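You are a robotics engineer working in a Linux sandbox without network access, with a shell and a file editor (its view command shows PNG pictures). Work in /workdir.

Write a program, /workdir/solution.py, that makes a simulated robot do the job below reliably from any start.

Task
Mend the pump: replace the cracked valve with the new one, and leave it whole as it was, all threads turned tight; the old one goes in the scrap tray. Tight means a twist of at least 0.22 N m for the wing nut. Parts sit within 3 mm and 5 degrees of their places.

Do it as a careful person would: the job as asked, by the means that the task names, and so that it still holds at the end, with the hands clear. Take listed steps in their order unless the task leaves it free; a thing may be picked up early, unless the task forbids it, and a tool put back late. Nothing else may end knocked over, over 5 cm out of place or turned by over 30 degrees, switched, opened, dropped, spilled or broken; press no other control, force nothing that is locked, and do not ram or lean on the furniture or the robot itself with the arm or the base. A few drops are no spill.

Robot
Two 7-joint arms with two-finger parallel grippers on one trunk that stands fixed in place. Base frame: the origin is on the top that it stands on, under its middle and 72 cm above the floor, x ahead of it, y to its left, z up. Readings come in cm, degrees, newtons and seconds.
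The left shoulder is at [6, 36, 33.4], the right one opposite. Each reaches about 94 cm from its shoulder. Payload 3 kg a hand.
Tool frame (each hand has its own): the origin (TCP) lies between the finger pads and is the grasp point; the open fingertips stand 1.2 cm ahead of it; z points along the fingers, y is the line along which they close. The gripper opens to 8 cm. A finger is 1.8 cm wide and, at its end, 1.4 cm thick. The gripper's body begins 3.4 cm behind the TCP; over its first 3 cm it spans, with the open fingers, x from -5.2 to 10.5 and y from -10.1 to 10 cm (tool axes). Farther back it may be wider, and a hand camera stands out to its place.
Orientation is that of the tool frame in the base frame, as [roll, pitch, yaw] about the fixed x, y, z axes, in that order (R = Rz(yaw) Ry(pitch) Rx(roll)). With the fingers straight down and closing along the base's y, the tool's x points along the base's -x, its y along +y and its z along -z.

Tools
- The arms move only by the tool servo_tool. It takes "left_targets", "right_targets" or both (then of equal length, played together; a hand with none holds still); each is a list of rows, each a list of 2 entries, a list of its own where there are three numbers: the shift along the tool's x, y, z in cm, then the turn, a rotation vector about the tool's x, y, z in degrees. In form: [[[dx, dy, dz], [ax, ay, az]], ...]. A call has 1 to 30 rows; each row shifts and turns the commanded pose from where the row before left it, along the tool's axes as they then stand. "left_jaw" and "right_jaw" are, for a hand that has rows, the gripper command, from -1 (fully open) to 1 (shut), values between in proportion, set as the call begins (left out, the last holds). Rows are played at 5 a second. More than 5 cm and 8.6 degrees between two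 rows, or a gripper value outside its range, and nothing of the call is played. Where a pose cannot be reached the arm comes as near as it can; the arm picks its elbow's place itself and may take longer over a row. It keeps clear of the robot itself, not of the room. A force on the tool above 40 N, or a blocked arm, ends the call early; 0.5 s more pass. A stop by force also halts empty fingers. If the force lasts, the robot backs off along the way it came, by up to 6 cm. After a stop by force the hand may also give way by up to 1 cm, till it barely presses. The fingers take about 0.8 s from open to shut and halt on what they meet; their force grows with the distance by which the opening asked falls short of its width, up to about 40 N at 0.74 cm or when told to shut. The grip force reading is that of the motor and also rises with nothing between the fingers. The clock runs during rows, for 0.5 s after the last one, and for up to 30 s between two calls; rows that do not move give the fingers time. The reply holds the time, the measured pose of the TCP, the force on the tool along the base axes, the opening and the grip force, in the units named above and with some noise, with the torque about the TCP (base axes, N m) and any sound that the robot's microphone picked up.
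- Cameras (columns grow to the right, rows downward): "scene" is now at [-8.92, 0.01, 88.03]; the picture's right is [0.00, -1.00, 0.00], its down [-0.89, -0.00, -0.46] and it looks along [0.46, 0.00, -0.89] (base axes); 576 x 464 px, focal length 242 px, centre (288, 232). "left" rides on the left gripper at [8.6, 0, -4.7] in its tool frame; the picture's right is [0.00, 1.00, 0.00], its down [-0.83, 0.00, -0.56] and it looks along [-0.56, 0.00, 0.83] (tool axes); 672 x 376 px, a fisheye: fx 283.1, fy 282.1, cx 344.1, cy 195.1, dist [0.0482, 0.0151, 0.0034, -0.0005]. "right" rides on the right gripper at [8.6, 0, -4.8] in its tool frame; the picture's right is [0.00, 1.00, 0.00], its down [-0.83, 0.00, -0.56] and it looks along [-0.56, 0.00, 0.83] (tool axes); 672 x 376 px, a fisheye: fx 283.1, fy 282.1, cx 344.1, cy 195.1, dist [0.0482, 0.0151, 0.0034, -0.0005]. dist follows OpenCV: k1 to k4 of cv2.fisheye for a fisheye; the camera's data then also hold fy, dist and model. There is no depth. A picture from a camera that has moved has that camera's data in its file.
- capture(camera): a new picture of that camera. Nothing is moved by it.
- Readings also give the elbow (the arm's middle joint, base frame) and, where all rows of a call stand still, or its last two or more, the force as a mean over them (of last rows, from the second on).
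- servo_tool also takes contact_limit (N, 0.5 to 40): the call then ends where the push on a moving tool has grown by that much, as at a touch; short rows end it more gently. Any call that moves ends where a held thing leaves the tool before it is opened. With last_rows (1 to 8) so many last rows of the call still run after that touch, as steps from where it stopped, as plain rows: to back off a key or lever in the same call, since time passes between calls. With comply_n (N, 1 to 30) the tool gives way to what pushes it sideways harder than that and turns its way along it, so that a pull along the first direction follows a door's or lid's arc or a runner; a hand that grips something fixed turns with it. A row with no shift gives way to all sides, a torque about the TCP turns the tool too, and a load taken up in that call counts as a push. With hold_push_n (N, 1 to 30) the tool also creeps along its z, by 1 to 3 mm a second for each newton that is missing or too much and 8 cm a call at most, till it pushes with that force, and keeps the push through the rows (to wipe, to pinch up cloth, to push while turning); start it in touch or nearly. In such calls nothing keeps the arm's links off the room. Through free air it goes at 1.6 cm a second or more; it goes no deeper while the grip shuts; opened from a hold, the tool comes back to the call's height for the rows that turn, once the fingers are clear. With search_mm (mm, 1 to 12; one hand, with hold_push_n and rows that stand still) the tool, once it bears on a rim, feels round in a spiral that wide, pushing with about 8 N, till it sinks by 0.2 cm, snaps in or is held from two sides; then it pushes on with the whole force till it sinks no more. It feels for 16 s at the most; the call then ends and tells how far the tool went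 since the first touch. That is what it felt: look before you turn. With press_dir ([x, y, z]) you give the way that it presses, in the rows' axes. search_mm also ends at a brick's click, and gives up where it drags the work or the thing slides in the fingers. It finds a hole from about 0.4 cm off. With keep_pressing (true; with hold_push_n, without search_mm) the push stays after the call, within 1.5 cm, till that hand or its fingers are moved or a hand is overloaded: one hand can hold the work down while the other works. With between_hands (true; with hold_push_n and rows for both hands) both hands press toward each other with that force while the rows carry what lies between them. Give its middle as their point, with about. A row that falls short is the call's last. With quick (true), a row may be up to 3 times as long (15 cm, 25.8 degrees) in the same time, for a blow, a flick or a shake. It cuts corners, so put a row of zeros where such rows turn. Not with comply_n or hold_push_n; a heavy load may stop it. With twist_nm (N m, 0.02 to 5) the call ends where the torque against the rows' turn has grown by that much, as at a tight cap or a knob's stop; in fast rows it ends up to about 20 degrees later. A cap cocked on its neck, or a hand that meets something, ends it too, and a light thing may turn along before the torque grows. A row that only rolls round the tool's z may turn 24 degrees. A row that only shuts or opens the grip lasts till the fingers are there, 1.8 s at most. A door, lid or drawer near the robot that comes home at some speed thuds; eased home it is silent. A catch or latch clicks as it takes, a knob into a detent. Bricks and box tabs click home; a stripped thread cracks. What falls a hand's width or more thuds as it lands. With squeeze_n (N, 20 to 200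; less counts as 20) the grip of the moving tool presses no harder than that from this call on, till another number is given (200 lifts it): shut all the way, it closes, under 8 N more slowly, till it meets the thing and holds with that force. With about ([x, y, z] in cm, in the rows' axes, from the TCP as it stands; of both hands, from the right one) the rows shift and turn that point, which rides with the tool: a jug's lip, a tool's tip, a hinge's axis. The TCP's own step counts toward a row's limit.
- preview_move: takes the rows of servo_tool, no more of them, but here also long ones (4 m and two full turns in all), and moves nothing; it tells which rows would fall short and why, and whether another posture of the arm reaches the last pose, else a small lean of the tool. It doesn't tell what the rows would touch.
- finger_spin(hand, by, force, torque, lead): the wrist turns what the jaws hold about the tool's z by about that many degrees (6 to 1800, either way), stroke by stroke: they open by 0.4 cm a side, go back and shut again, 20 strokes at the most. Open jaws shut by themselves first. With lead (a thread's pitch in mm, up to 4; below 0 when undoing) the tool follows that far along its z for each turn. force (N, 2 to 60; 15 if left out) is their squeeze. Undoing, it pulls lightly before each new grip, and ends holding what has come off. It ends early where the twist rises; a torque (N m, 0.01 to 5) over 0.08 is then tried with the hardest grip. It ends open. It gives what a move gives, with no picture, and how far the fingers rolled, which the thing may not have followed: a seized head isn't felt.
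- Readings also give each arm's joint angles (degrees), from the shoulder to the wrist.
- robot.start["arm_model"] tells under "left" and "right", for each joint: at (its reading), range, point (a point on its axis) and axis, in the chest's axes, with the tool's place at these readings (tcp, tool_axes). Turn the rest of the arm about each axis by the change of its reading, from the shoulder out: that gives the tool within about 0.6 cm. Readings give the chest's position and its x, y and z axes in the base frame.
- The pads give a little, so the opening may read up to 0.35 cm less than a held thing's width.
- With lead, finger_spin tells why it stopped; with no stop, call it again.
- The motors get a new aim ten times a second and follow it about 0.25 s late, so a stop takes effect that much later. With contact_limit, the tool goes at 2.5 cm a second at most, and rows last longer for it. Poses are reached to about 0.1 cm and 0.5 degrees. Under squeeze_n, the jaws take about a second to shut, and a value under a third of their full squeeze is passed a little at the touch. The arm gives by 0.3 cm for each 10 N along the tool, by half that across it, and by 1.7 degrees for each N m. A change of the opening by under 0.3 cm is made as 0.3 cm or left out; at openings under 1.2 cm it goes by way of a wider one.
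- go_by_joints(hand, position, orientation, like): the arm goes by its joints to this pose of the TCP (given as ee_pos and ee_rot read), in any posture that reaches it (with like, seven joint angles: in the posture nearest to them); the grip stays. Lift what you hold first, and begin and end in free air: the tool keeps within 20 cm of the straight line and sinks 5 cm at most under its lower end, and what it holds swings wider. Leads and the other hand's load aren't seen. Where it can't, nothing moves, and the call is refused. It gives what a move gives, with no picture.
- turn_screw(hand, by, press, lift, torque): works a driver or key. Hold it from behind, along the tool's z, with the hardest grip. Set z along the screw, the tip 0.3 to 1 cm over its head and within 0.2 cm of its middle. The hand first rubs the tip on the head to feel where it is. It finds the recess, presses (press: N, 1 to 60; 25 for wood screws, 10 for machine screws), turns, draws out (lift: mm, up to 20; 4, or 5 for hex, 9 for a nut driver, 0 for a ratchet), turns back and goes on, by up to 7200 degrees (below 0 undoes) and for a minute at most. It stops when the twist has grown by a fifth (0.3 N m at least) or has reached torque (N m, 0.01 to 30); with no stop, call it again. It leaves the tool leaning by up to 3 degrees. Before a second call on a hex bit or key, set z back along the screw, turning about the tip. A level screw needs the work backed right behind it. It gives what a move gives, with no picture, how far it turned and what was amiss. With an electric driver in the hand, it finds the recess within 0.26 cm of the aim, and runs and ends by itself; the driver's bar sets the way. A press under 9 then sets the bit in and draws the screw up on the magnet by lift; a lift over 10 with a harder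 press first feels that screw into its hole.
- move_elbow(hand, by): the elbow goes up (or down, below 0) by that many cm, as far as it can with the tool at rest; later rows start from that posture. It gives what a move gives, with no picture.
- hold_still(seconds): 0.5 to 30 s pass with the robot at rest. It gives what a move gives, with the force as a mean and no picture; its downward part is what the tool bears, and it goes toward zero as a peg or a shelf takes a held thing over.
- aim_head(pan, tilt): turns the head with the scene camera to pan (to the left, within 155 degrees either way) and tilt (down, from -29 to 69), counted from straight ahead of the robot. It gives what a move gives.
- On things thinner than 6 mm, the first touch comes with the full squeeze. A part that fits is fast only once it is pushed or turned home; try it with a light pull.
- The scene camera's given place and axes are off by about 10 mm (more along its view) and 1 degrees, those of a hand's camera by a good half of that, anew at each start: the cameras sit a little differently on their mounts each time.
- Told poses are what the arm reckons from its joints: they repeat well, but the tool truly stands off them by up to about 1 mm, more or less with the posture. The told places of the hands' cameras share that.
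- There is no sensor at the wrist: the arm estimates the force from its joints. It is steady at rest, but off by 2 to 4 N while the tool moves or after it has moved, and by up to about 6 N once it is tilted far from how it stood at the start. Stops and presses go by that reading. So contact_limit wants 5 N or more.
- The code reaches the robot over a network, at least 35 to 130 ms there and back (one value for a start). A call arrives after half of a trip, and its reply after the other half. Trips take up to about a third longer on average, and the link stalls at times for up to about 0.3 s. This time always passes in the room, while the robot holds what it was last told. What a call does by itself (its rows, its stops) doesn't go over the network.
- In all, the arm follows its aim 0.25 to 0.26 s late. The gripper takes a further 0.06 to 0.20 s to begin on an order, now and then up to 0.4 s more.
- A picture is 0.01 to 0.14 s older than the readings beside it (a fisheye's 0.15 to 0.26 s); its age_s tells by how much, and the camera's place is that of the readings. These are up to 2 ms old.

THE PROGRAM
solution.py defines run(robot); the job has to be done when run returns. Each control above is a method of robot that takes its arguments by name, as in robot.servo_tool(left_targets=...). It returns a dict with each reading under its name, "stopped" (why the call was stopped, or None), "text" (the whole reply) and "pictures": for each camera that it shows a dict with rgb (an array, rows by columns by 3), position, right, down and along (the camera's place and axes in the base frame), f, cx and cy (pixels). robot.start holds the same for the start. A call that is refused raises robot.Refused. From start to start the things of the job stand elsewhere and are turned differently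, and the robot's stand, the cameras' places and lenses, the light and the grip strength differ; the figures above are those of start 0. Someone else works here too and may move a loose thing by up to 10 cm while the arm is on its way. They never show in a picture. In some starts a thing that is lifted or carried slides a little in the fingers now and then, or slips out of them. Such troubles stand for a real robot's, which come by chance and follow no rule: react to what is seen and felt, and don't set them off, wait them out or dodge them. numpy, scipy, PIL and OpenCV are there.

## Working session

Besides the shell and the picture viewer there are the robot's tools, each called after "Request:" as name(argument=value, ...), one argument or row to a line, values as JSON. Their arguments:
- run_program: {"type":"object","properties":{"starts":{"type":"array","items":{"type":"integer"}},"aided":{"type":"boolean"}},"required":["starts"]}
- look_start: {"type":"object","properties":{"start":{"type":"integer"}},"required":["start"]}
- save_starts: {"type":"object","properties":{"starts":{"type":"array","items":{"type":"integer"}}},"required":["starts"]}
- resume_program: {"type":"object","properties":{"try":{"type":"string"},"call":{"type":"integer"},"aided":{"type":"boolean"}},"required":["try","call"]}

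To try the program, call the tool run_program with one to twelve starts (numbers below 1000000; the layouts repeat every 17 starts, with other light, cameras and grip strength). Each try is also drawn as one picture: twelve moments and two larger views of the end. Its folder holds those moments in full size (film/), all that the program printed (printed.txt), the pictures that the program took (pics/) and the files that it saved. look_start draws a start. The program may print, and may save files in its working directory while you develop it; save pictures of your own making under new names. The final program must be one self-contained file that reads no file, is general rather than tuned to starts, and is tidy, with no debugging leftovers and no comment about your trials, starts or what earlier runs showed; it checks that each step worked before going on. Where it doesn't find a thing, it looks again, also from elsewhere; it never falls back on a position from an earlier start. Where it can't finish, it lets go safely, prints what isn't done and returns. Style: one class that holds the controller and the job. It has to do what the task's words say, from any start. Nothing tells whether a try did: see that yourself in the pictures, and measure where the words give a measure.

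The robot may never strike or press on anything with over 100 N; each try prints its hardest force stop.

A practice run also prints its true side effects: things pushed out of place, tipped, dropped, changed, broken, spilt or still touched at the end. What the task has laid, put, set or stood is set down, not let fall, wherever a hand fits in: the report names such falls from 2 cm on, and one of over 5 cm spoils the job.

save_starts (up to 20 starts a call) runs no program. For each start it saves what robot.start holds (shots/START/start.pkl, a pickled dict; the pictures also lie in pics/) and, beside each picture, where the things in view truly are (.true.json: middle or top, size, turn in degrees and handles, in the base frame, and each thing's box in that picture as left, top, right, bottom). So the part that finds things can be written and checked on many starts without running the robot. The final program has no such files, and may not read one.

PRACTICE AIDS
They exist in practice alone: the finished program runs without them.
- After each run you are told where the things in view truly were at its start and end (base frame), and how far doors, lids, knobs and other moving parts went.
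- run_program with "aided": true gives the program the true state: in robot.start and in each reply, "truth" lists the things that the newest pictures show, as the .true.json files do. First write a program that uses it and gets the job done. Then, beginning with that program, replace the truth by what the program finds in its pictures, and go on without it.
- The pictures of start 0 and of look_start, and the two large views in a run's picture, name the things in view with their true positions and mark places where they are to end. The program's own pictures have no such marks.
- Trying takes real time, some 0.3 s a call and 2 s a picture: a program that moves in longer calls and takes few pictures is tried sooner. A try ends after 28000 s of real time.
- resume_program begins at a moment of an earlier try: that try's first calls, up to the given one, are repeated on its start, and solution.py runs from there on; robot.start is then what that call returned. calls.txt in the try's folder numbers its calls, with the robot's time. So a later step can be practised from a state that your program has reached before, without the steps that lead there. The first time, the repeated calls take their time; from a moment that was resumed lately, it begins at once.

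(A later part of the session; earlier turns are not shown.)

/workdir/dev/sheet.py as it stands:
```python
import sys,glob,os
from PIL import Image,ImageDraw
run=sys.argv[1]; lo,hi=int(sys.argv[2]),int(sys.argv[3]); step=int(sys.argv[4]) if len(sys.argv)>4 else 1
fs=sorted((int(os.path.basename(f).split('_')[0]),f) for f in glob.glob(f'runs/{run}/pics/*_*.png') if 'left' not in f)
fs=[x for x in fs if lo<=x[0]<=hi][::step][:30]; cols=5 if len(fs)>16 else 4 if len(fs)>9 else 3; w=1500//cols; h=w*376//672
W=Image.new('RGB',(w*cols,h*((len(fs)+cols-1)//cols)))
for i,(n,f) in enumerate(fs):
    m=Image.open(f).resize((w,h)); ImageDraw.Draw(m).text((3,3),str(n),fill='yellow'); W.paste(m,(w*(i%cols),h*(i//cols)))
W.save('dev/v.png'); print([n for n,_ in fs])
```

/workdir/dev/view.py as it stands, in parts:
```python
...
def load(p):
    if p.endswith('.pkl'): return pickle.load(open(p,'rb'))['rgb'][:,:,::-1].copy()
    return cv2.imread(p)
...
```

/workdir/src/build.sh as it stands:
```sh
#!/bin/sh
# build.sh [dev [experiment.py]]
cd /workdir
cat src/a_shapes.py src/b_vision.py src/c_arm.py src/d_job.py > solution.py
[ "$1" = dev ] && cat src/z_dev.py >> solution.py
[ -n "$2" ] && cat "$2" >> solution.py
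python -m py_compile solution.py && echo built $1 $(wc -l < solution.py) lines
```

```bash
cd /workdir; export OMP_NUM_THREADS=1; sed -i 's/\.map(one,\[(sys.argv\[1\].replace(._.,. .),k) for k in ks\],1): print(r)/.imap(one,[(sys.argv[1].replace("_"," "),k) for k in ks],1): print(r,flush=True)/' dev/mockfall.py; tail -1 dev/mockfall.py; (time timeout 1500 python dev/mockfall.py barrel 200 201 202 203 206 207 208 209 213 214 215 218; python dev/mockfall.py near_nut 6; python dev/mockfall.py new_valve 4) 2>&1 | cut -c1-130
```

```text
    for r in Pool(2,maxtasksperchild=1).imap(one,[(sys.argv[1].replace("_"," "),k) for k in ks],1): print(r,flush=True)
ok barrel 200 rest (87, 15) at [ 19. -38.] top 116 ['87', 'T0'] 31s
ok barrel 201 rest (87, -15) at [ 36. -10.] top 92 ['87', 'T0'] 48s
ok barrel 202 rest (87, 0) at [ 34. -20.] top 18 ['87', 'T0'] 41s
ok barrel 203 rest (180, 0) at [ 20. -36.] top 24 ['180', 'T88', '87', 'T0'] 64s
ok barrel 206 rest (87, 15) at [ 38. -33.] top -129 ['87', 'T0'] 33s
ok barrel 207 rest (87, -15) at [ 36. -24.] top -158 ['87', 'T0'] 34s
ok barrel 208 rest (87, 0) at [ 22. -25.] top -116 ['87', 'T0', '0'] 88s
ok barrel 209 rest (180, 0) at [ 33. -17.] top 166 ['180', 'T88', '87', 'T0'] 63s
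ok barrel 213 rest (87, -15) at [ 26. -30.] top 53 ['87', 'T0'] 30s
ok barrel 214 rest (87, 0) at [35. -9.] top -83 ['87', 'T0'] 29s
ok barrel 215 rest (180, 0) at [ 38. -13.] top 98 ['180', 'T88', '87', 'T0'] 64s
ok barrel 218 rest (87, 15) at [ 23. -37.] top -46 ['87', '87', 'T0'] 129s

real	7m20.140s
user	11m16.837s
sys	0m14.746s
ok near nut 0 rest (90, 0) at [23. -9.] top -113 ['10'] 22s
ok near nut 1 rest (90, 14) at [ 30. -25.] top -108 ['10'] 24s
ok near nut 2 rest (90, -14) at [10.  1.] top -57 ['10'] 22s
ok near nut 3 rest (114, 0) at [  3. -14.] top 82 ['85', '20'] 58s
ok near nut 4 rest (180, 0) at [16.  7.] top -61 ['110', '40', '10'] 65s
ok near nut 5 rest (90, 0) at [ 26. -10.] top 13 ['10'] 17s
ok new valve 0 rest (131, 0) at [19. -2.] top 106 ['65'] 47s
ok new valve 1 rest (180, 0) at [ 30. -18.] top 62 ['0', '105', '70'] 75s
ok new valve 2 rest (131, 0) at [  6. -28.] top 9 ['50'] 28s
ok new valve 3 rest (180, 0) at [ 19. -26.] top 66 ['120', '65', '0'] 75s
```

```bash
cd /workdir; ls runs/057_start205/film; cat > dev/leaf.py <<'EOF'
import sys,glob,cv2,numpy as np
runs=sorted(glob.glob(f'/workdir/runs/{sys.argv[1]}_*')); tiles=[]
for r in runs:
    fs=sorted(glob.glob(r+'/film/*.png')); fs=[f for f in fs if cv2.imread(f).shape[:2]==cv2.imread(fs[0]).shape[:2]]
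    a,b=cv2.imread(fs[0]),cv2.imread(fs[-1]); h,w=a.shape[:2]
    t=np.hstack([x[int(.2*h):int(.72*h),int(.03*w):int(.5*w)] for x in (a,b)]); t=cv2.resize(t,(500,223))
    for x in range(0,250,25):
        for o in (0,250): cv2.line(t,(x+o,0),(x+o,222),(0,255,255),1) if x%50==0 else None
    cv2.putText(t,r[-3:],(3,16),0,.6,(255,255,255),2); tiles.append(t)
while len(tiles)%3: tiles.append(0*tiles[0])
cv2.imwrite('/workdir/dev/v.png',np.vstack([np.hstack(tiles[i:i+3]) for i in range(0,len(tiles),3)]))
EOF
python dev/leaf.py 057; python - <<'EOF'
import glob,pickle,numpy as np,os
worst=[]
for r in sorted(glob.glob('/workdir/runs/0[2-6]*')):
    fs=sorted(glob.glob(r+'/view_*.pkl'),key=lambda f:int(f.split('_')[-1][:-4]))
    if len(fs)<30: continue
    c=[t['centre'] for f in fs[:4]+fs[-6:] for t in pickle.load(open(f,'rb'))['truth'] if t['name']=='leaflet']
    if len(c)>1: worst.append((round(float(np.linalg.norm(np.subtract(c[-1],c[0]))),1),os.path.basename(r)))
print(len(worst),sorted(worst)[::-1][:8])
EOF
```

```text
00_0s.png
01_18s.png
02_58s.png
03_84s.png
04_108s.png
05_160s.png
06_201s.png
07_289s.png
08_361s.png
09_455s.png
10_632s.png
11_676s.png
59 [(0.3, '022_start131'), (0.1, '022_start124'), (0.0, '059_start220'), (0.0, '058_start220'), (0.0, '056_start218'), (0.0, '052_start218'), (0.0, '048_start171'), (0.0, '043_start178')]
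```

View /workdir/dev/v.png

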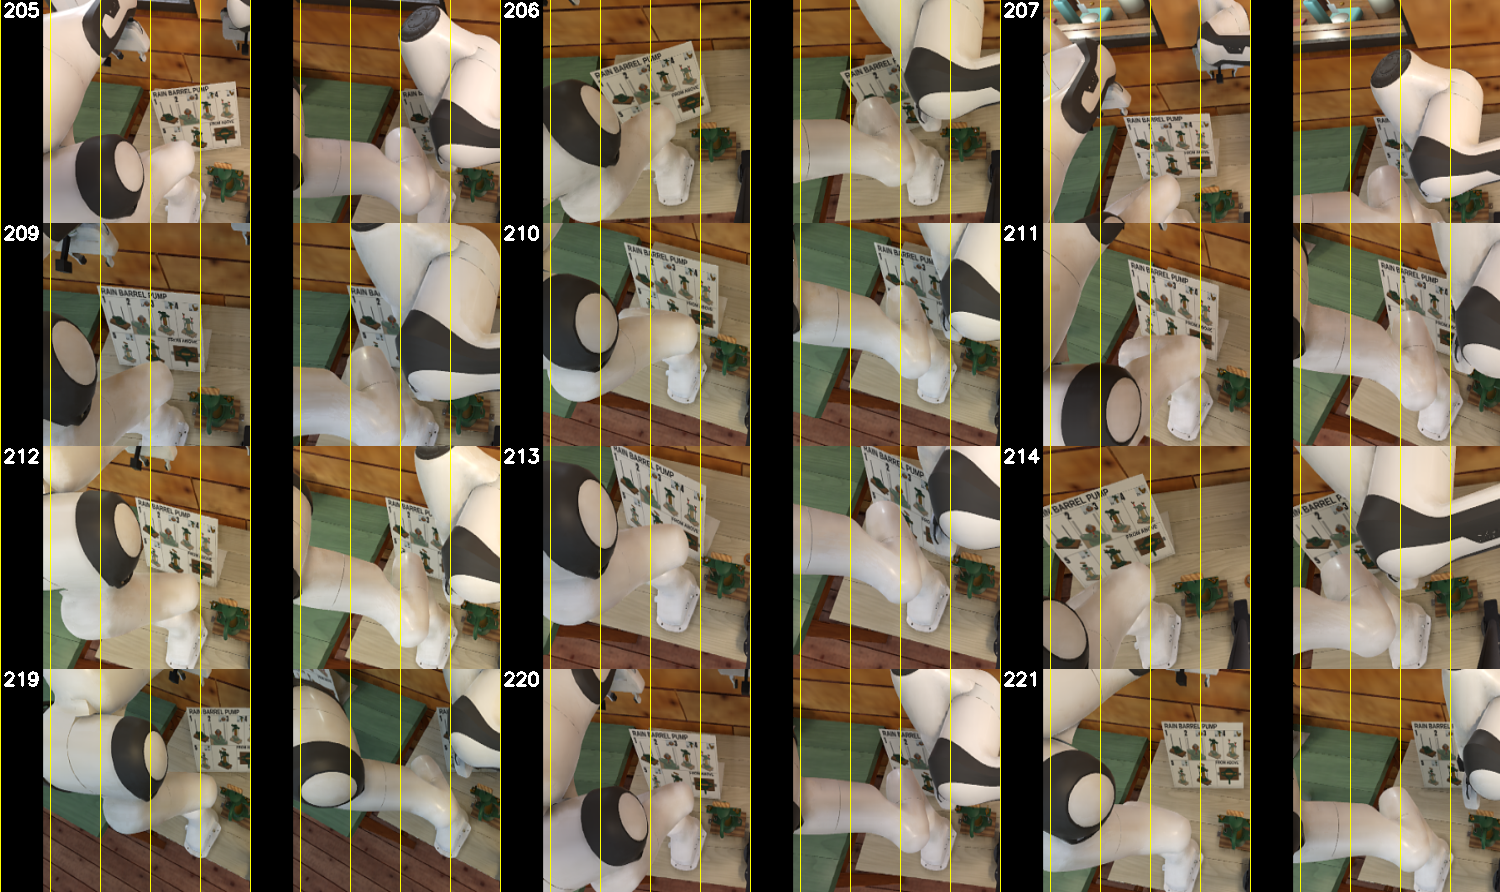

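```bash
cd /workdir; src/build.sh; cp solution.py dev/final_e.py; cp src/d_job.py dev/d_job_v16.py; cp src/c_arm.py dev/c_arm_v16.py; awk 'length>120{print FNR": "length}' solution.py; diff dev/final_d.py solution.py; grep -n "truth\|open(\|pickle\|cramped" solution.py
```

```text
built 1648 lines
464a465,469
> def body_room(surface, hand):
>     """How far the hand's body is from the nearest point of a surface."""
>     return (surface.query(apply(hand, BALL_CENTRE))[0] - BALL_RADIUS)[BALL_LINK == 8].min()
> 
> 
870a876,877
>         if not routes:
>             return None
1170c1177
<         Held by its spout, the barrel cannot be stood up, as it would swing."""
---
>         The barrel can only be stood up by its collar; in other grips it would swing."""
1172c1179
<             upright = [(0, 0)] if np.hypot(*grip[:2, 3]) < 3 else []
---
>             upright = [(0, 0)] if name == 'plunger' or np.linalg.norm(grip[:3, 3] - COLLAR) < 3 else []
1187c1194,1195
<         routes, costs, tilt, others = [], [], tilt_of(place), self.surface([name])
---
>         routes, costs, tilt = [], [], tilt_of(place)
>         itself, others = cKDTree(self.skins[name]), self.surface([name])
1200a1209,1210
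>             if body_room(itself, grip) < 0.1:
>                 continue
1317c1327
<         name, end = self.held, stance
---
>         name = self.held
1322,1324c1332,1334
<                      if name == 'plunger' or len(routes[index]) > 3]
<             end = tipping(stance, again[0][1])[1] if again and name == 'barrel' else stance
<         return again, apply(end, self.skins[name][::15])
---
>                      if name in BIG and prices[index] < min(prices) + 8]
>         is_tipped = again and len(again[0]) > 3
>         return again, apply(tipping(stance, again[0][1])[1] if is_tipped else stance, self.skins[name][::15])
1373:        """Lays the held valve in the tray, leaning the hand where the arm is cramped."""
```

Request:
run_program(
  starts=[222,223,225,226,229,232,233,234,236,237,238,252],
)

```text
start 222: the program ran to its end; ended at 688 s after 471 calls; force stops 0; side effects: none; picture: runs/063_start222/film.png
truly, at the start (base frame, cm): new valve middle [17.4, -2.5, 1.1], turned 149.0 degrees; pump barrel middle [8.9, 15.0, 12.6], turned -90.0 degrees; pump plunger middle [12.0, 15.0, 17.9], turned -90.0 degrees; wing nut middle [12.0, 21.4, 20.1], turned -90.0 degrees; wing nut middle [12.0, 8.6, 20.1], turned -90.0 degrees; scrap top [4.0, -21.0, 0.4], turned 0.0 degrees; leaflet middle [35.8, 34.5, 13.3], turned -77.0 degrees
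truly, at the end (base frame, cm): new valve middle [12.1, 15.1, 6.0], turned -91.0 degrees; pump barrel middle [9.0, 15.0, 12.6], turned -90.0 degrees; pump plunger middle [12.1, 15.0, 17.9], turned -90.0 degrees; wing nut middle [12.0, 21.4, 20.1], turned 109.0 degrees; wing nut middle [12.0, 8.6, 20.1], turned 44.0 degrees; cracked valve middle [4.4, -20.7, 1.5], turned -132.0 degrees; scrap top [4.0, -21.0, 0.4], turned 0.0 degrees
The pump is mended.

start 223: the program ran to its end; ended at 810 s after 522 calls; force stops 0; side effects: none; picture: runs/063_start223/film.png
truly, at the start (base frame, cm): new valve middle [19.5, -6.9, 1.1], turned -126.0 degrees; pump barrel middle [8.9, 15.0, 12.6], turned -90.0 degrees; pump plunger middle [12.0, 15.0, 17.9], turned -90.0 degrees; wing nut middle [12.0, 21.4, 20.1], turned -90.0 degrees; wing nut middle [12.0, 8.6, 20.1], turned -90.0 degrees; scrap top [4.0, -21.0, 0.4], turned 0.0 degrees; leaflet middle [31.5, 41.5, 13.3], turned -75.0 degrees
truly, at the end (base frame, cm): new valve middle [12.0, 15.0, 6.1], turned -89.0 degrees; pump barrel middle [8.9, 15.0, 12.7], turned -91.0 degrees; pump plunger middle [12.0, 14.9, 18.0], turned -91.0 degrees; wing nut middle [12.0, 21.4, 20.1], turned 125.0 degrees; wing nut middle [12.0, 8.6, 20.1], turned 87.0 degrees; cracked valve middle [3.6, -22.4, 1.5], turned -148.0 degrees; scrap top [4.0, -21.0, 0.4], turned 0.0 degrees
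Trying to scrap the old valve: the old valve slipped out of the fingers
Trying to put in the plunger: the plunger slipped out of the fingers
The pump is mended.

start 225: the program ran to its end; ended at 860 s after 521 calls; force stops 0; side effects: none; picture: runs/063_start225/film.png
truly, at the start (base frame, cm): new valve middle [21.8, -8.5, 1.1], turned -160.0 degrees; pump barrel middle [8.9, 5.0, 12.6], turned -90.0 degrees; pump plunger middle [12.0, 5.0, 17.9], turned -90.0 degrees; wing nut middle [12.0, 11.4, 20.1], turned -90.0 degrees; wing nut middle [12.0, -1.4, 20.1], turned -90.0 degrees; scrap top [20.4, -24.4, 0.4], turned -115.0 degrees; leaflet middle [36.3, 35.5, 13.3], turned -77.0 degrees
truly, at the end (base frame, cm): new valve middle [12.0, 5.0, 6.1], turned -91.0 degrees; pump barrel middle [8.9, 5.0, 12.7], turned -91.0 degrees; pump plunger middle [12.0, 5.0, 18.0], turned -93.0 degrees; wing nut middle [12.0, 11.4, 20.1], turned 122.0 degrees; wing nut middle [12.0, -1.4, 20.1], turned -162.0 degrees; cracked valve middle [21.4, -24.6, 1.5], turned 25.0 degrees; scrap top [20.4, -24.4, 0.4], turned -115.0 degrees
Trying to take out the plunger: the plunger slipped out of the fingers
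Trying to put in the plunger: the plunger slipped out of the fingers
Trying to put in the plunger: the plunger slipped out of the fingers
The pump is mended.

start 226: the program ran to its end; ended at 644 s after 439 calls; force stops 0; side effects: none; picture: runs/063_start226/film.png
truly, at the start (base frame, cm): new valve middle [24.9, -10.3, 1.1], turned 20.0 degrees; pump barrel middle [8.9, 15.0, 12.6], turned -90.0 degrees; pump plunger middle [12.0, 15.0, 17.9], turned -90.0 degrees; wing nut middle [12.0, 21.4, 20.1], turned -90.0 degrees; wing nut middle [12.0, 8.6, 20.1], turned -90.0 degrees; scrap top [4.0, -21.0, 0.4], turned 0.0 degrees; leaflet middle [36.4, 44.6, 13.3], turned -90.0 degrees
truly, at the end (base frame, cm): new valve middle [11.9, 15.1, 6.1], turned -90.0 degrees; pump barrel middle [8.9, 15.0, 12.7], turned -90.0 degrees; pump plunger middle [11.9, 15.0, 18.0], turned -91.0 degrees; wing nut middle [12.0, 21.4, 20.1], turned 132.0 degrees; wing nut middle [12.0, 8.6, 20.1], turned 104.0 degrees; cracked valve middle [3.8, -21.5, 1.5], turned -143.0 degrees; scrap top [4.0, -21.0, 0.4], turned 0.0 degrees
The pump is mended.

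start 229: the program ran to its end; ended at 704 s after 482 calls; force stops 0; side effects: none; picture: runs/063_start229/film.png
truly, at the start (base frame, cm): new valve middle [17.4, -10.6, 1.1], turned -123.0 degrees; pump barrel middle [8.9, 15.0, 12.6], turned -90.0 degrees; pump plunger middle [12.0, 15.0, 17.9], turned -90.0 degrees; wing nut middle [12.0, 21.4, 20.1], turned -90.0 degrees; wing nut middle [12.0, 8.6, 20.1], turned -90.0 degrees; scrap top [4.0, -21.0, 0.4], turned 0.0 degrees; leaflet middle [36.1, 48.4, 13.3], turned -93.0 degrees
truly, at the end (base frame, cm): new valve middle [12.0, 15.1, 6.1], turned -91.0 degrees; pump barrel middle [9.0, 15.0, 12.7], turned -90.0 degrees; pump plunger middle [12.1, 14.9, 18.0], turned -90.0 degrees; wing nut middle [12.0, 21.4, 20.1], turned 138.0 degrees; wing nut middle [12.0, 8.6, 20.1], turned 62.0 degrees; cracked valve middle [3.5, -20.9, 1.5], turned -153.0 degrees; scrap top [4.0, -21.0, 0.4], turned 0.0 degrees
The pump is mended.

start 232: the program ran to its end; ended at 634 s after 438 calls; force stops 0; side effects: none; picture: runs/063_start232/film.png
truly, at the start (base frame, cm): new valve middle [17.6, -2.7, 1.1], turned -81.0 degrees; pump barrel middle [13.9, 15.0, 12.6], turned -90.0 degrees; pump plunger middle [17.0, 15.0, 17.9], turned -90.0 degrees; wing nut middle [17.0, 21.4, 20.1], turned -90.0 degrees; wing nut middle [17.0, 8.6, 20.1], turned -90.0 degrees; scrap top [9.0, -21.0, 0.4], turned 0.0 degrees; leaflet middle [36.2, 50.6, 13.3], turned -75.0 degrees
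truly, at the end (base frame, cm): new valve middle [17.0, 14.9, 6.1], turned -91.0 degrees; pump barrel middle [13.9, 15.0, 12.7], turned -90.0 degrees; pump plunger middle [17.1, 15.0, 18.0], turned -91.0 degrees; wing nut middle [17.0, 21.4, 20.1], turned 137.0 degrees; wing nut middle [17.0, 8.6, 20.1], turned -89.0 degrees; cracked valve middle [8.6, -20.5, 1.5], turned -130.0 degrees; scrap top [9.0, -21.0, 0.4], turned 0.0 degrees
The pump is mended.

start 233: the program ran to its end; ended at 680 s after 454 calls; force stops 0; side effects: none; picture: runs/063_start233/film.png
truly, at the start (base frame, cm): new valve middle [30.5, 11.8, 1.1], turned 18.0 degrees; pump barrel middle [13.9, 20.0, 12.6], turned -90.0 degrees; pump plunger middle [17.0, 20.0, 17.9], turned -90.0 degrees; wing nut middle [17.0, 26.4, 20.1], turned -90.0 degrees; wing nut middle [17.0, 13.6, 20.1], turned -90.0 degrees; scrap top [9.0, -16.0, 0.4], turned 0.0 degrees; leaflet middle [42.8, 40.4, 13.3], turned -76.0 degrees
truly, at the end (base frame, cm): new valve middle [17.1, 20.0, 6.1], turned -90.0 degrees; pump barrel middle [13.9, 19.9, 12.7], turned -90.0 degrees; pump plunger middle [17.0, 19.9, 18.0], turned -90.0 degrees; wing nut middle [17.0, 26.4, 20.1], turned 173.0 degrees; wing nut middle [17.0, 13.6, 20.1], turned -106.0 degrees; cracked valve middle [8.8, -15.1, 1.5], turned -141.0 degrees; scrap top [9.0, -16.0, 0.4], turned 0.0 degrees
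The pump is mended.

start 234: the program ran to its end; ended at 681 s after 470 calls; force stops 0; side effects: none; picture: runs/063_start234/film.png
truly, at the start (base frame, cm): new valve middle [9.6, 2.0, 1.1], turned -163.0 degrees; pump barrel middle [13.9, 20.0, 12.6], turned -90.0 degrees; pump plunger middle [17.0, 20.0, 17.9], turned -90.0 degrees; wing nut middle [17.0, 26.4, 20.1], turned -90.0 degrees; wing nut middle [17.0, 13.6, 20.1], turned -90.0 degrees; scrap top [9.0, -16.0, 0.4], turned 0.0 degrees; leaflet middle [49.5, 39.9, 13.3], turned -93.0 degrees
truly, at the end (base frame, cm): pump barrel middle [14.0, 20.0, 12.7], turned -91.0 degrees; pump plunger middle [17.1, 20.0, 18.0], turned -91.0 degrees; wing nut middle [17.0, 26.4, 20.1], turned 161.0 degrees; wing nut middle [17.0, 13.6, 20.1], turned -98.0 degrees; cracked valve middle [8.4, -16.5, 1.5], turned -143.0 degrees; scrap top [9.0, -16.0, 0.4], turned 0.0 degrees
Trying to put in the new valve: the new valve slipped out of the fingers
The pump is mended.

start 236: the program ran to its end; ended at 664 s after 461 calls; force stops 0; side effects: none; picture: runs/063_start236/film.png
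truly, at the start (base frame, cm): new valve middle [20.2, -2.4, 1.1], turned -176.0 degrees; pump barrel middle [13.9, 20.0, 12.6], turned -90.0 degrees; pump plunger middle [17.0, 20.0, 17.9], turned -90.0 degrees; wing nut middle [17.0, 26.4, 20.1], turned -90.0 degrees; wing nut middle [17.0, 13.6, 20.1], turned -90.0 degrees; scrap top [9.0, -16.0, 0.4], turned 0.0 degrees; leaflet middle [43.9, 37.1, 13.3], turned -71.0 degrees
truly, at the end (base frame, cm): new valve middle [17.1, 20.0, 6.1], turned -90.0 degrees; pump barrel middle [13.9, 20.0, 12.7], turned -90.0 degrees; pump plunger middle [17.0, 20.0, 18.0], turned -90.0 degrees; wing nut middle [17.0, 26.4, 20.1], turned 152.0 degrees; wing nut middle [17.0, 13.6, 20.1], turned -103.0 degrees; cracked valve middle [8.8, -16.0, 1.5], turned -140.0 degrees; scrap top [9.0, -16.0, 0.4], turned 0.0 degrees
The pump is mended.

start 237: the program ran to its end; ended at 4194 s after 1228 calls; force stops 0; side effects: gp plunger on the floor; picture: runs/063_start237/film.png
truly, at the start (base frame, cm): new valve middle [16.7, -3.5, 1.1], turned -153.0 degrees; pump barrel middle [8.9, 15.0, 12.6], turned -90.0 degrees; pump plunger middle [12.0, 15.0, 17.9], turned -90.0 degrees; wing nut middle [12.0, 21.4, 20.1], turned -90.0 degrees; wing nut middle [12.0, 8.6, 20.1], turned -90.0 degrees; scrap top [4.0, -21.0, 0.4], turned 0.0 degrees; leaflet middle [32.0, 42.5, 13.3], turned -89.0 degrees
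truly, at the end (base frame, cm): new valve middle [12.1, 15.0, 6.1], turned -90.0 degrees; pump barrel middle [8.9, 15.0, 12.7], turned -90.0 degrees; wing nut middle [12.0, 21.4, 20.1], turned -50.0 degrees; wing nut middle [12.0, 8.6, 20.1], turned 145.0 degrees; cracked valve middle [4.1, -21.5, 1.5], turned -153.0 degrees; scrap top [4.0, -21.0, 0.4], turned 0.0 degrees; leaflet middle [32.0, 42.5, 13.3], turned -89.0 degrees
Trying to take out the plunger: the plunger slipped out of the fingers
Trying to take out the far nut: the far nut slipped out of the fingers
Trying to take out the far nut: the far nut slipped out of the fingers
Trying to take out the far nut: the hand cannot get at the far nut
Trying to take out the far nut: the far nut slipped out of the fingers
Trying to take out the far nut: the far nut slipped out of the fingers
Trying to put in the barrel: the barrel slipped out of the fingers
Trying to put in the plunger: the plunger slipped out of the fingers
Trying to put in the plunger: the plunger slipped out of the fingers
Trying to put in the plunger: cannot find the plunger
Trying to put in the plunger: cannot find the plunger
Trying to put in the plunger: cannot find the plunger
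Trying to put in the plunger: cannot find the plunger
Trying to put in the plunger: cannot find the plunger
Trying to put in the plunger: cannot find the plunger
Trying to put in the plunger: cannot find the plunger
Trying to put in the plunger: cannot find the plunger
Trying to put in the plunger: cannot find the plunger
Trying to put in the plunger: cannot find the plunger
Trying to put in the plunger: cannot find the plunger
Trying to put in the plunger: cannot find the plunger
Trying to put in the plunger: cannot find the plunger
Not done: put in the plunger, clear the hand

start 238: the program ran to its end; ended at 682 s after 478 calls; force stops 0; side effects: none; picture: runs/063_start238/film.png
truly, at the start (base frame, cm): new valve middle [11.8, -11.1, 1.1], turned -87.0 degrees; pump barrel middle [13.9, 10.0, 12.6], turned -90.0 degrees; pump plunger middle [17.0, 10.0, 17.9], turned -90.0 degrees; wing nut middle [17.0, 16.4, 20.1], turned -90.0 degrees; wing nut middle [17.0, 3.6, 20.1], turned -90.0 degrees; scrap top [21.5, -23.0, 0.4], turned -92.0 degrees; leaflet middle [47.8, 32.5, 13.3], turned -83.0 degrees
truly, at the end (base frame, cm): pump barrel middle [13.9, 10.1, 12.7], turned -90.0 degrees; pump plunger middle [17.0, 10.0, 18.0], turned -91.0 degrees; wing nut middle [17.0, 16.4, 20.1], turned 51.0 degrees; wing nut middle [17.0, 3.6, 20.1], turned -107.0 degrees; cracked valve middle [21.5, -23.1, 1.5], turned 158.0 degrees; scrap top [21.5, -23.0, 0.4], turned -92.0 degrees
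The pump is mended.

start 252: the program ran to its end; ended at 808 s after 515 calls; force stops 0; side effects: none; picture: runs/063_start252/film.png
truly, at the start (base frame, cm): new valve middle [0.3, 22.4, 1.1], turned -159.0 degrees; pump barrel middle [8.9, 15.0, 12.6], turned -90.0 degrees; pump plunger middle [12.0, 15.0, 17.9], turned -90.0 degrees; wing nut middle [12.0, 21.4, 20.1], turned -90.0 degrees; wing nut middle [12.0, 8.6, 20.1], turned -90.0 degrees; scrap top [17.1, -4.4, 0.4], turned -5.0 degrees; leaflet middle [33.8, 37.0, 13.3], turned -74.0 degrees
truly, at the end (base frame, cm): new valve middle [12.0, 15.0, 6.1], turned -91.0 degrees; pump barrel middle [8.9, 15.0, 12.7], turned -91.0 degrees; pump plunger middle [12.0, 15.0, 18.0], turned -91.0 degrees; wing nut middle [12.0, 21.4, 20.1], turned 135.0 degrees; wing nut middle [12.0, 8.6, 20.1], turned 77.0 degrees; cracked valve middle [17.0, -4.4, 1.5], turned -82.0 degrees; scrap top [17.1, -4.4, 0.4], turned -5.0 degrees
The pump is mended.
```

```bash
cd /workdir; cmp solution.py dev/final_e.py && echo final_e in place; for r in 234 238; do ls runs/063_start$r/pics | grep right.png | sort -n | sed -n 24,42p | cut -d_ -f1 | tr '\n' ' '; echo; done; python dev/sheet.py 063_start234 195 300; cp dev/v.png dev/v234.png; python dev/sheet.py 063_start238 205 310; cp dev/v.png dev/v238.png; ls runs/063_start237/pics | grep png | sort -n | cut -d_ -f1 | sed -n 100,160p | tr '\n' ' '
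```

```text
final_e in place
208 214 225 231 237 245 250 261 264 270 274 279 291 294 301 305 310 320 324 
201 207 218 224 230 241 244 253 257 263 272 276 286 291 296 305 309 314 318 
[200, 202, 208, 214, 225, 231, 237, 245, 250, 261, 264, 270, 274, 279, 291, 294]
[207, 218, 224, 230, 241, 244, 253, 257, 263, 272, 276, 286, 291, 296, 305, 309]
746 751 757 764 767 775 782 789 794 799 805 810 814 819 825 831 836 842 847 852 857 864 871 877 883 888 893 898 903 910 917 923 929 934 939 944 949 956 963 969 974 980 985 990 994 1001 1009 1015 1020 1025 1030 1036 1040 1047 1054 1060 1065 1071 1076 1081 1085 
```

View /workdir/dev/v234.png

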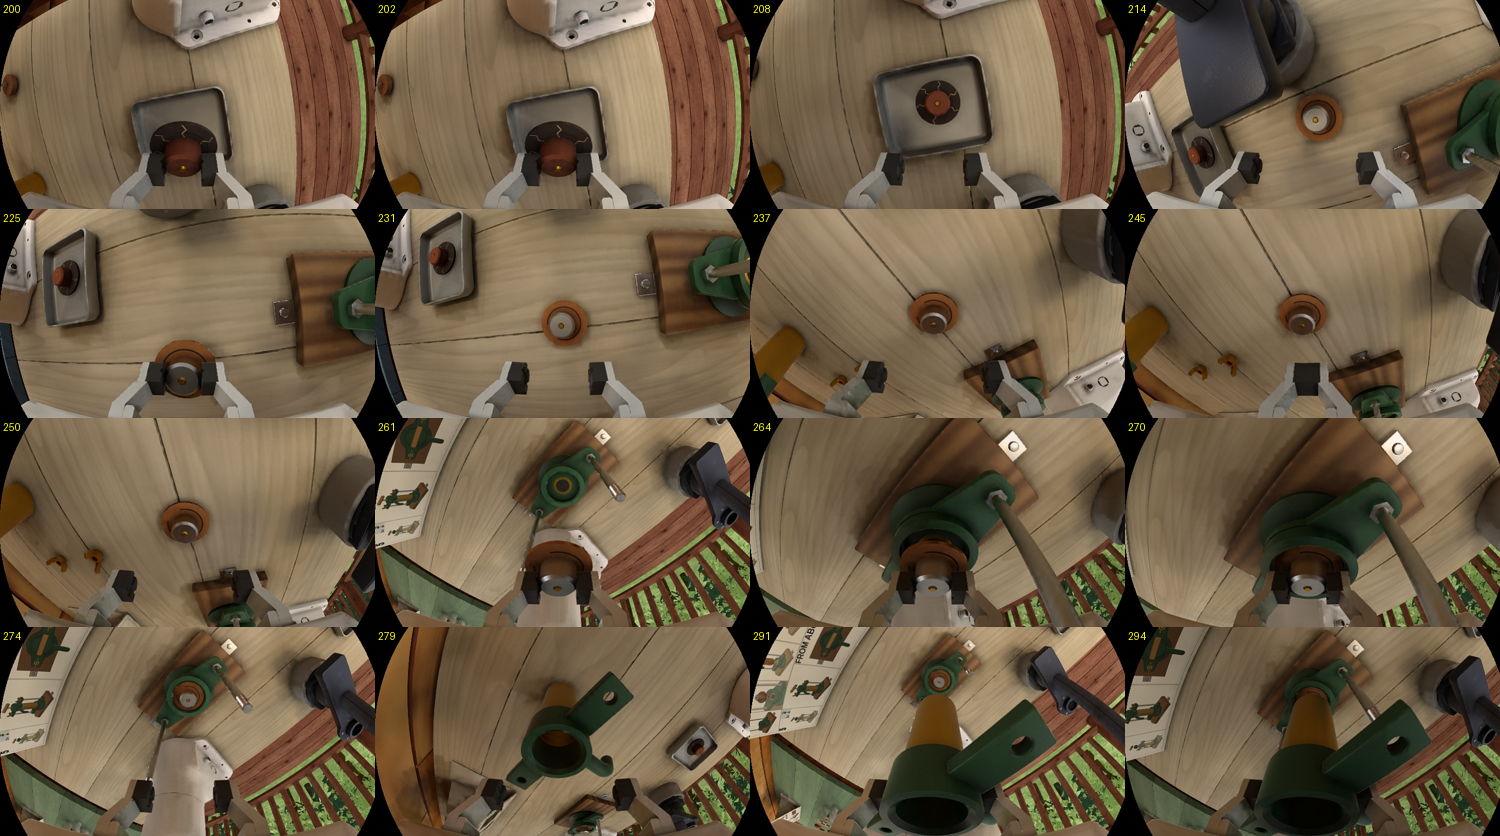

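View /workdir/dev/v238.png

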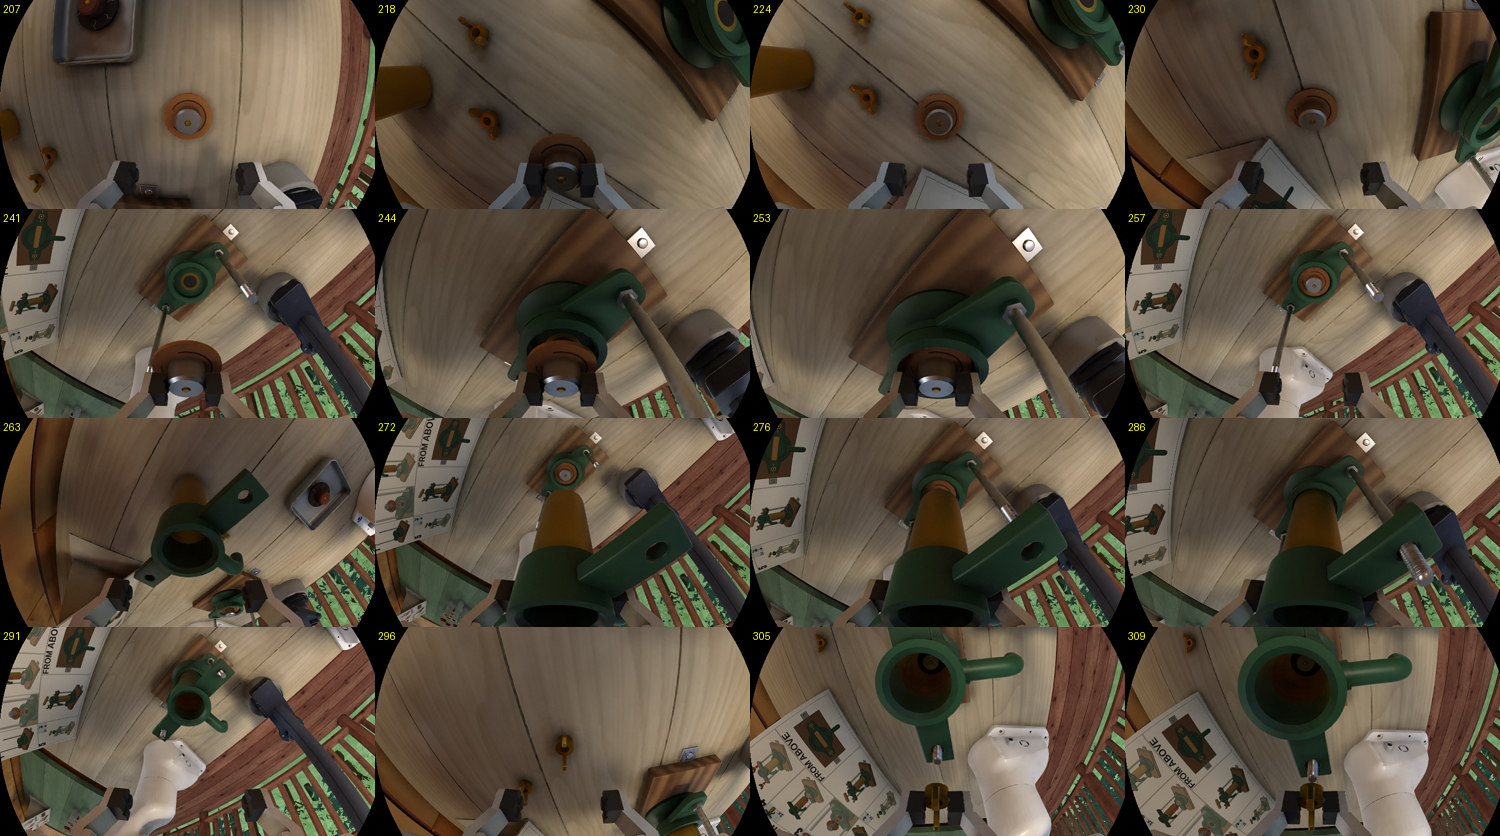

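View /workdir/runs/063_start237/film.png

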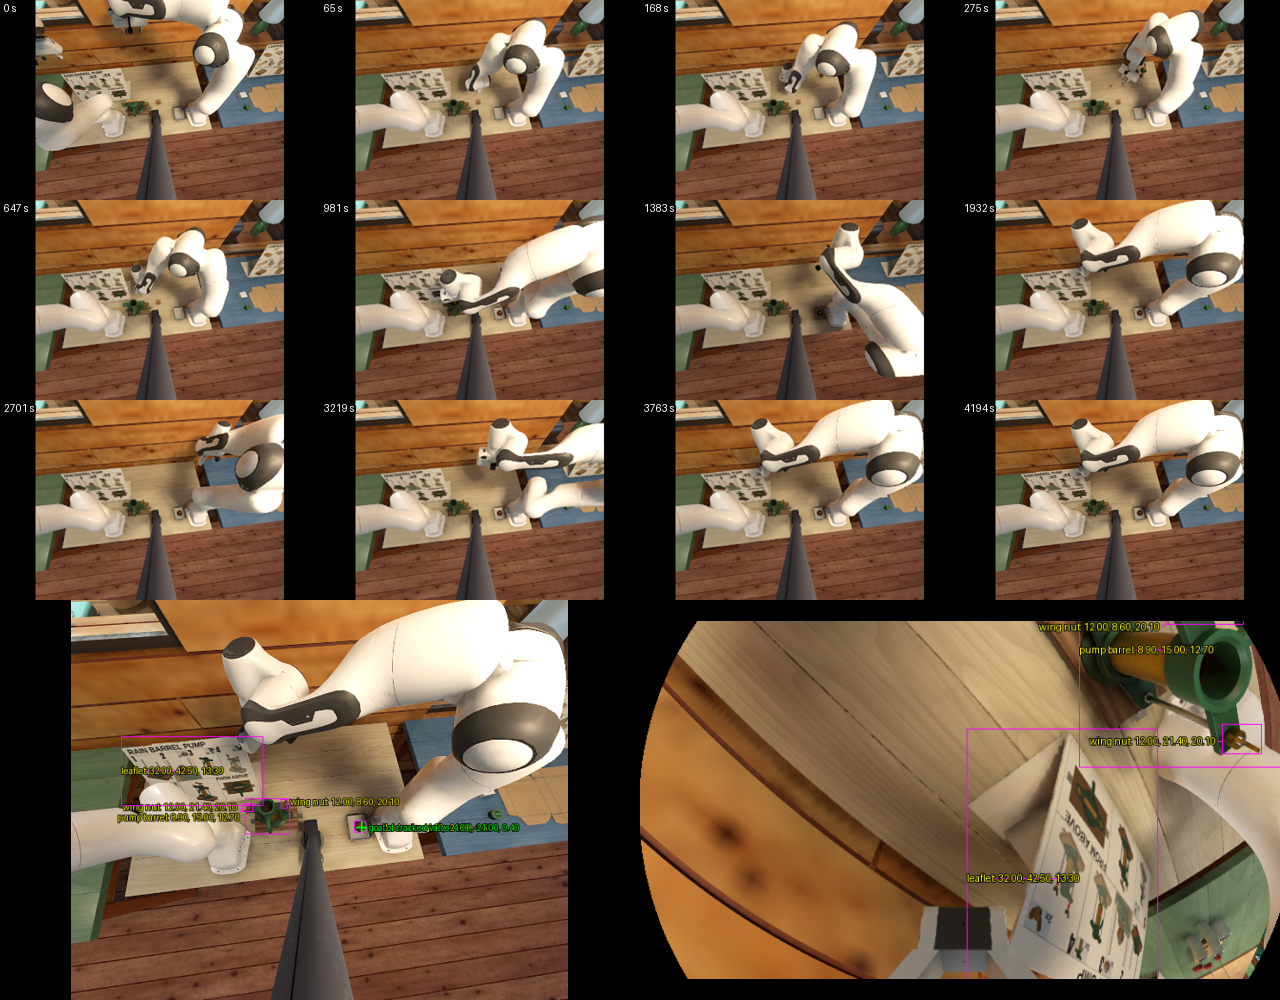

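```bash
cd /workdir && cmp dev/final_e.py solution.py && echo same && python -m py_compile solution.py && wc -l solution.py && grep -nE "open\(|truth|pickle|imwrite|\.save\(|np\.load|import " solution.py; grep -niE "trial|start [0-9]|earlier run|debug" solution.py | head
```

```text
same
1648 solution.py
10:from collections import namedtuple
11:from contextlib import suppress
12:from functools import lru_cache, partial
13:from itertools import compress, islice, product
15:import cv2
16:import numpy as np
17:from scipy.optimize import least_squares
18:from scipy.spatial import ConvexHull, cKDTree
19:from scipy.spatial.transform import Rotation
```

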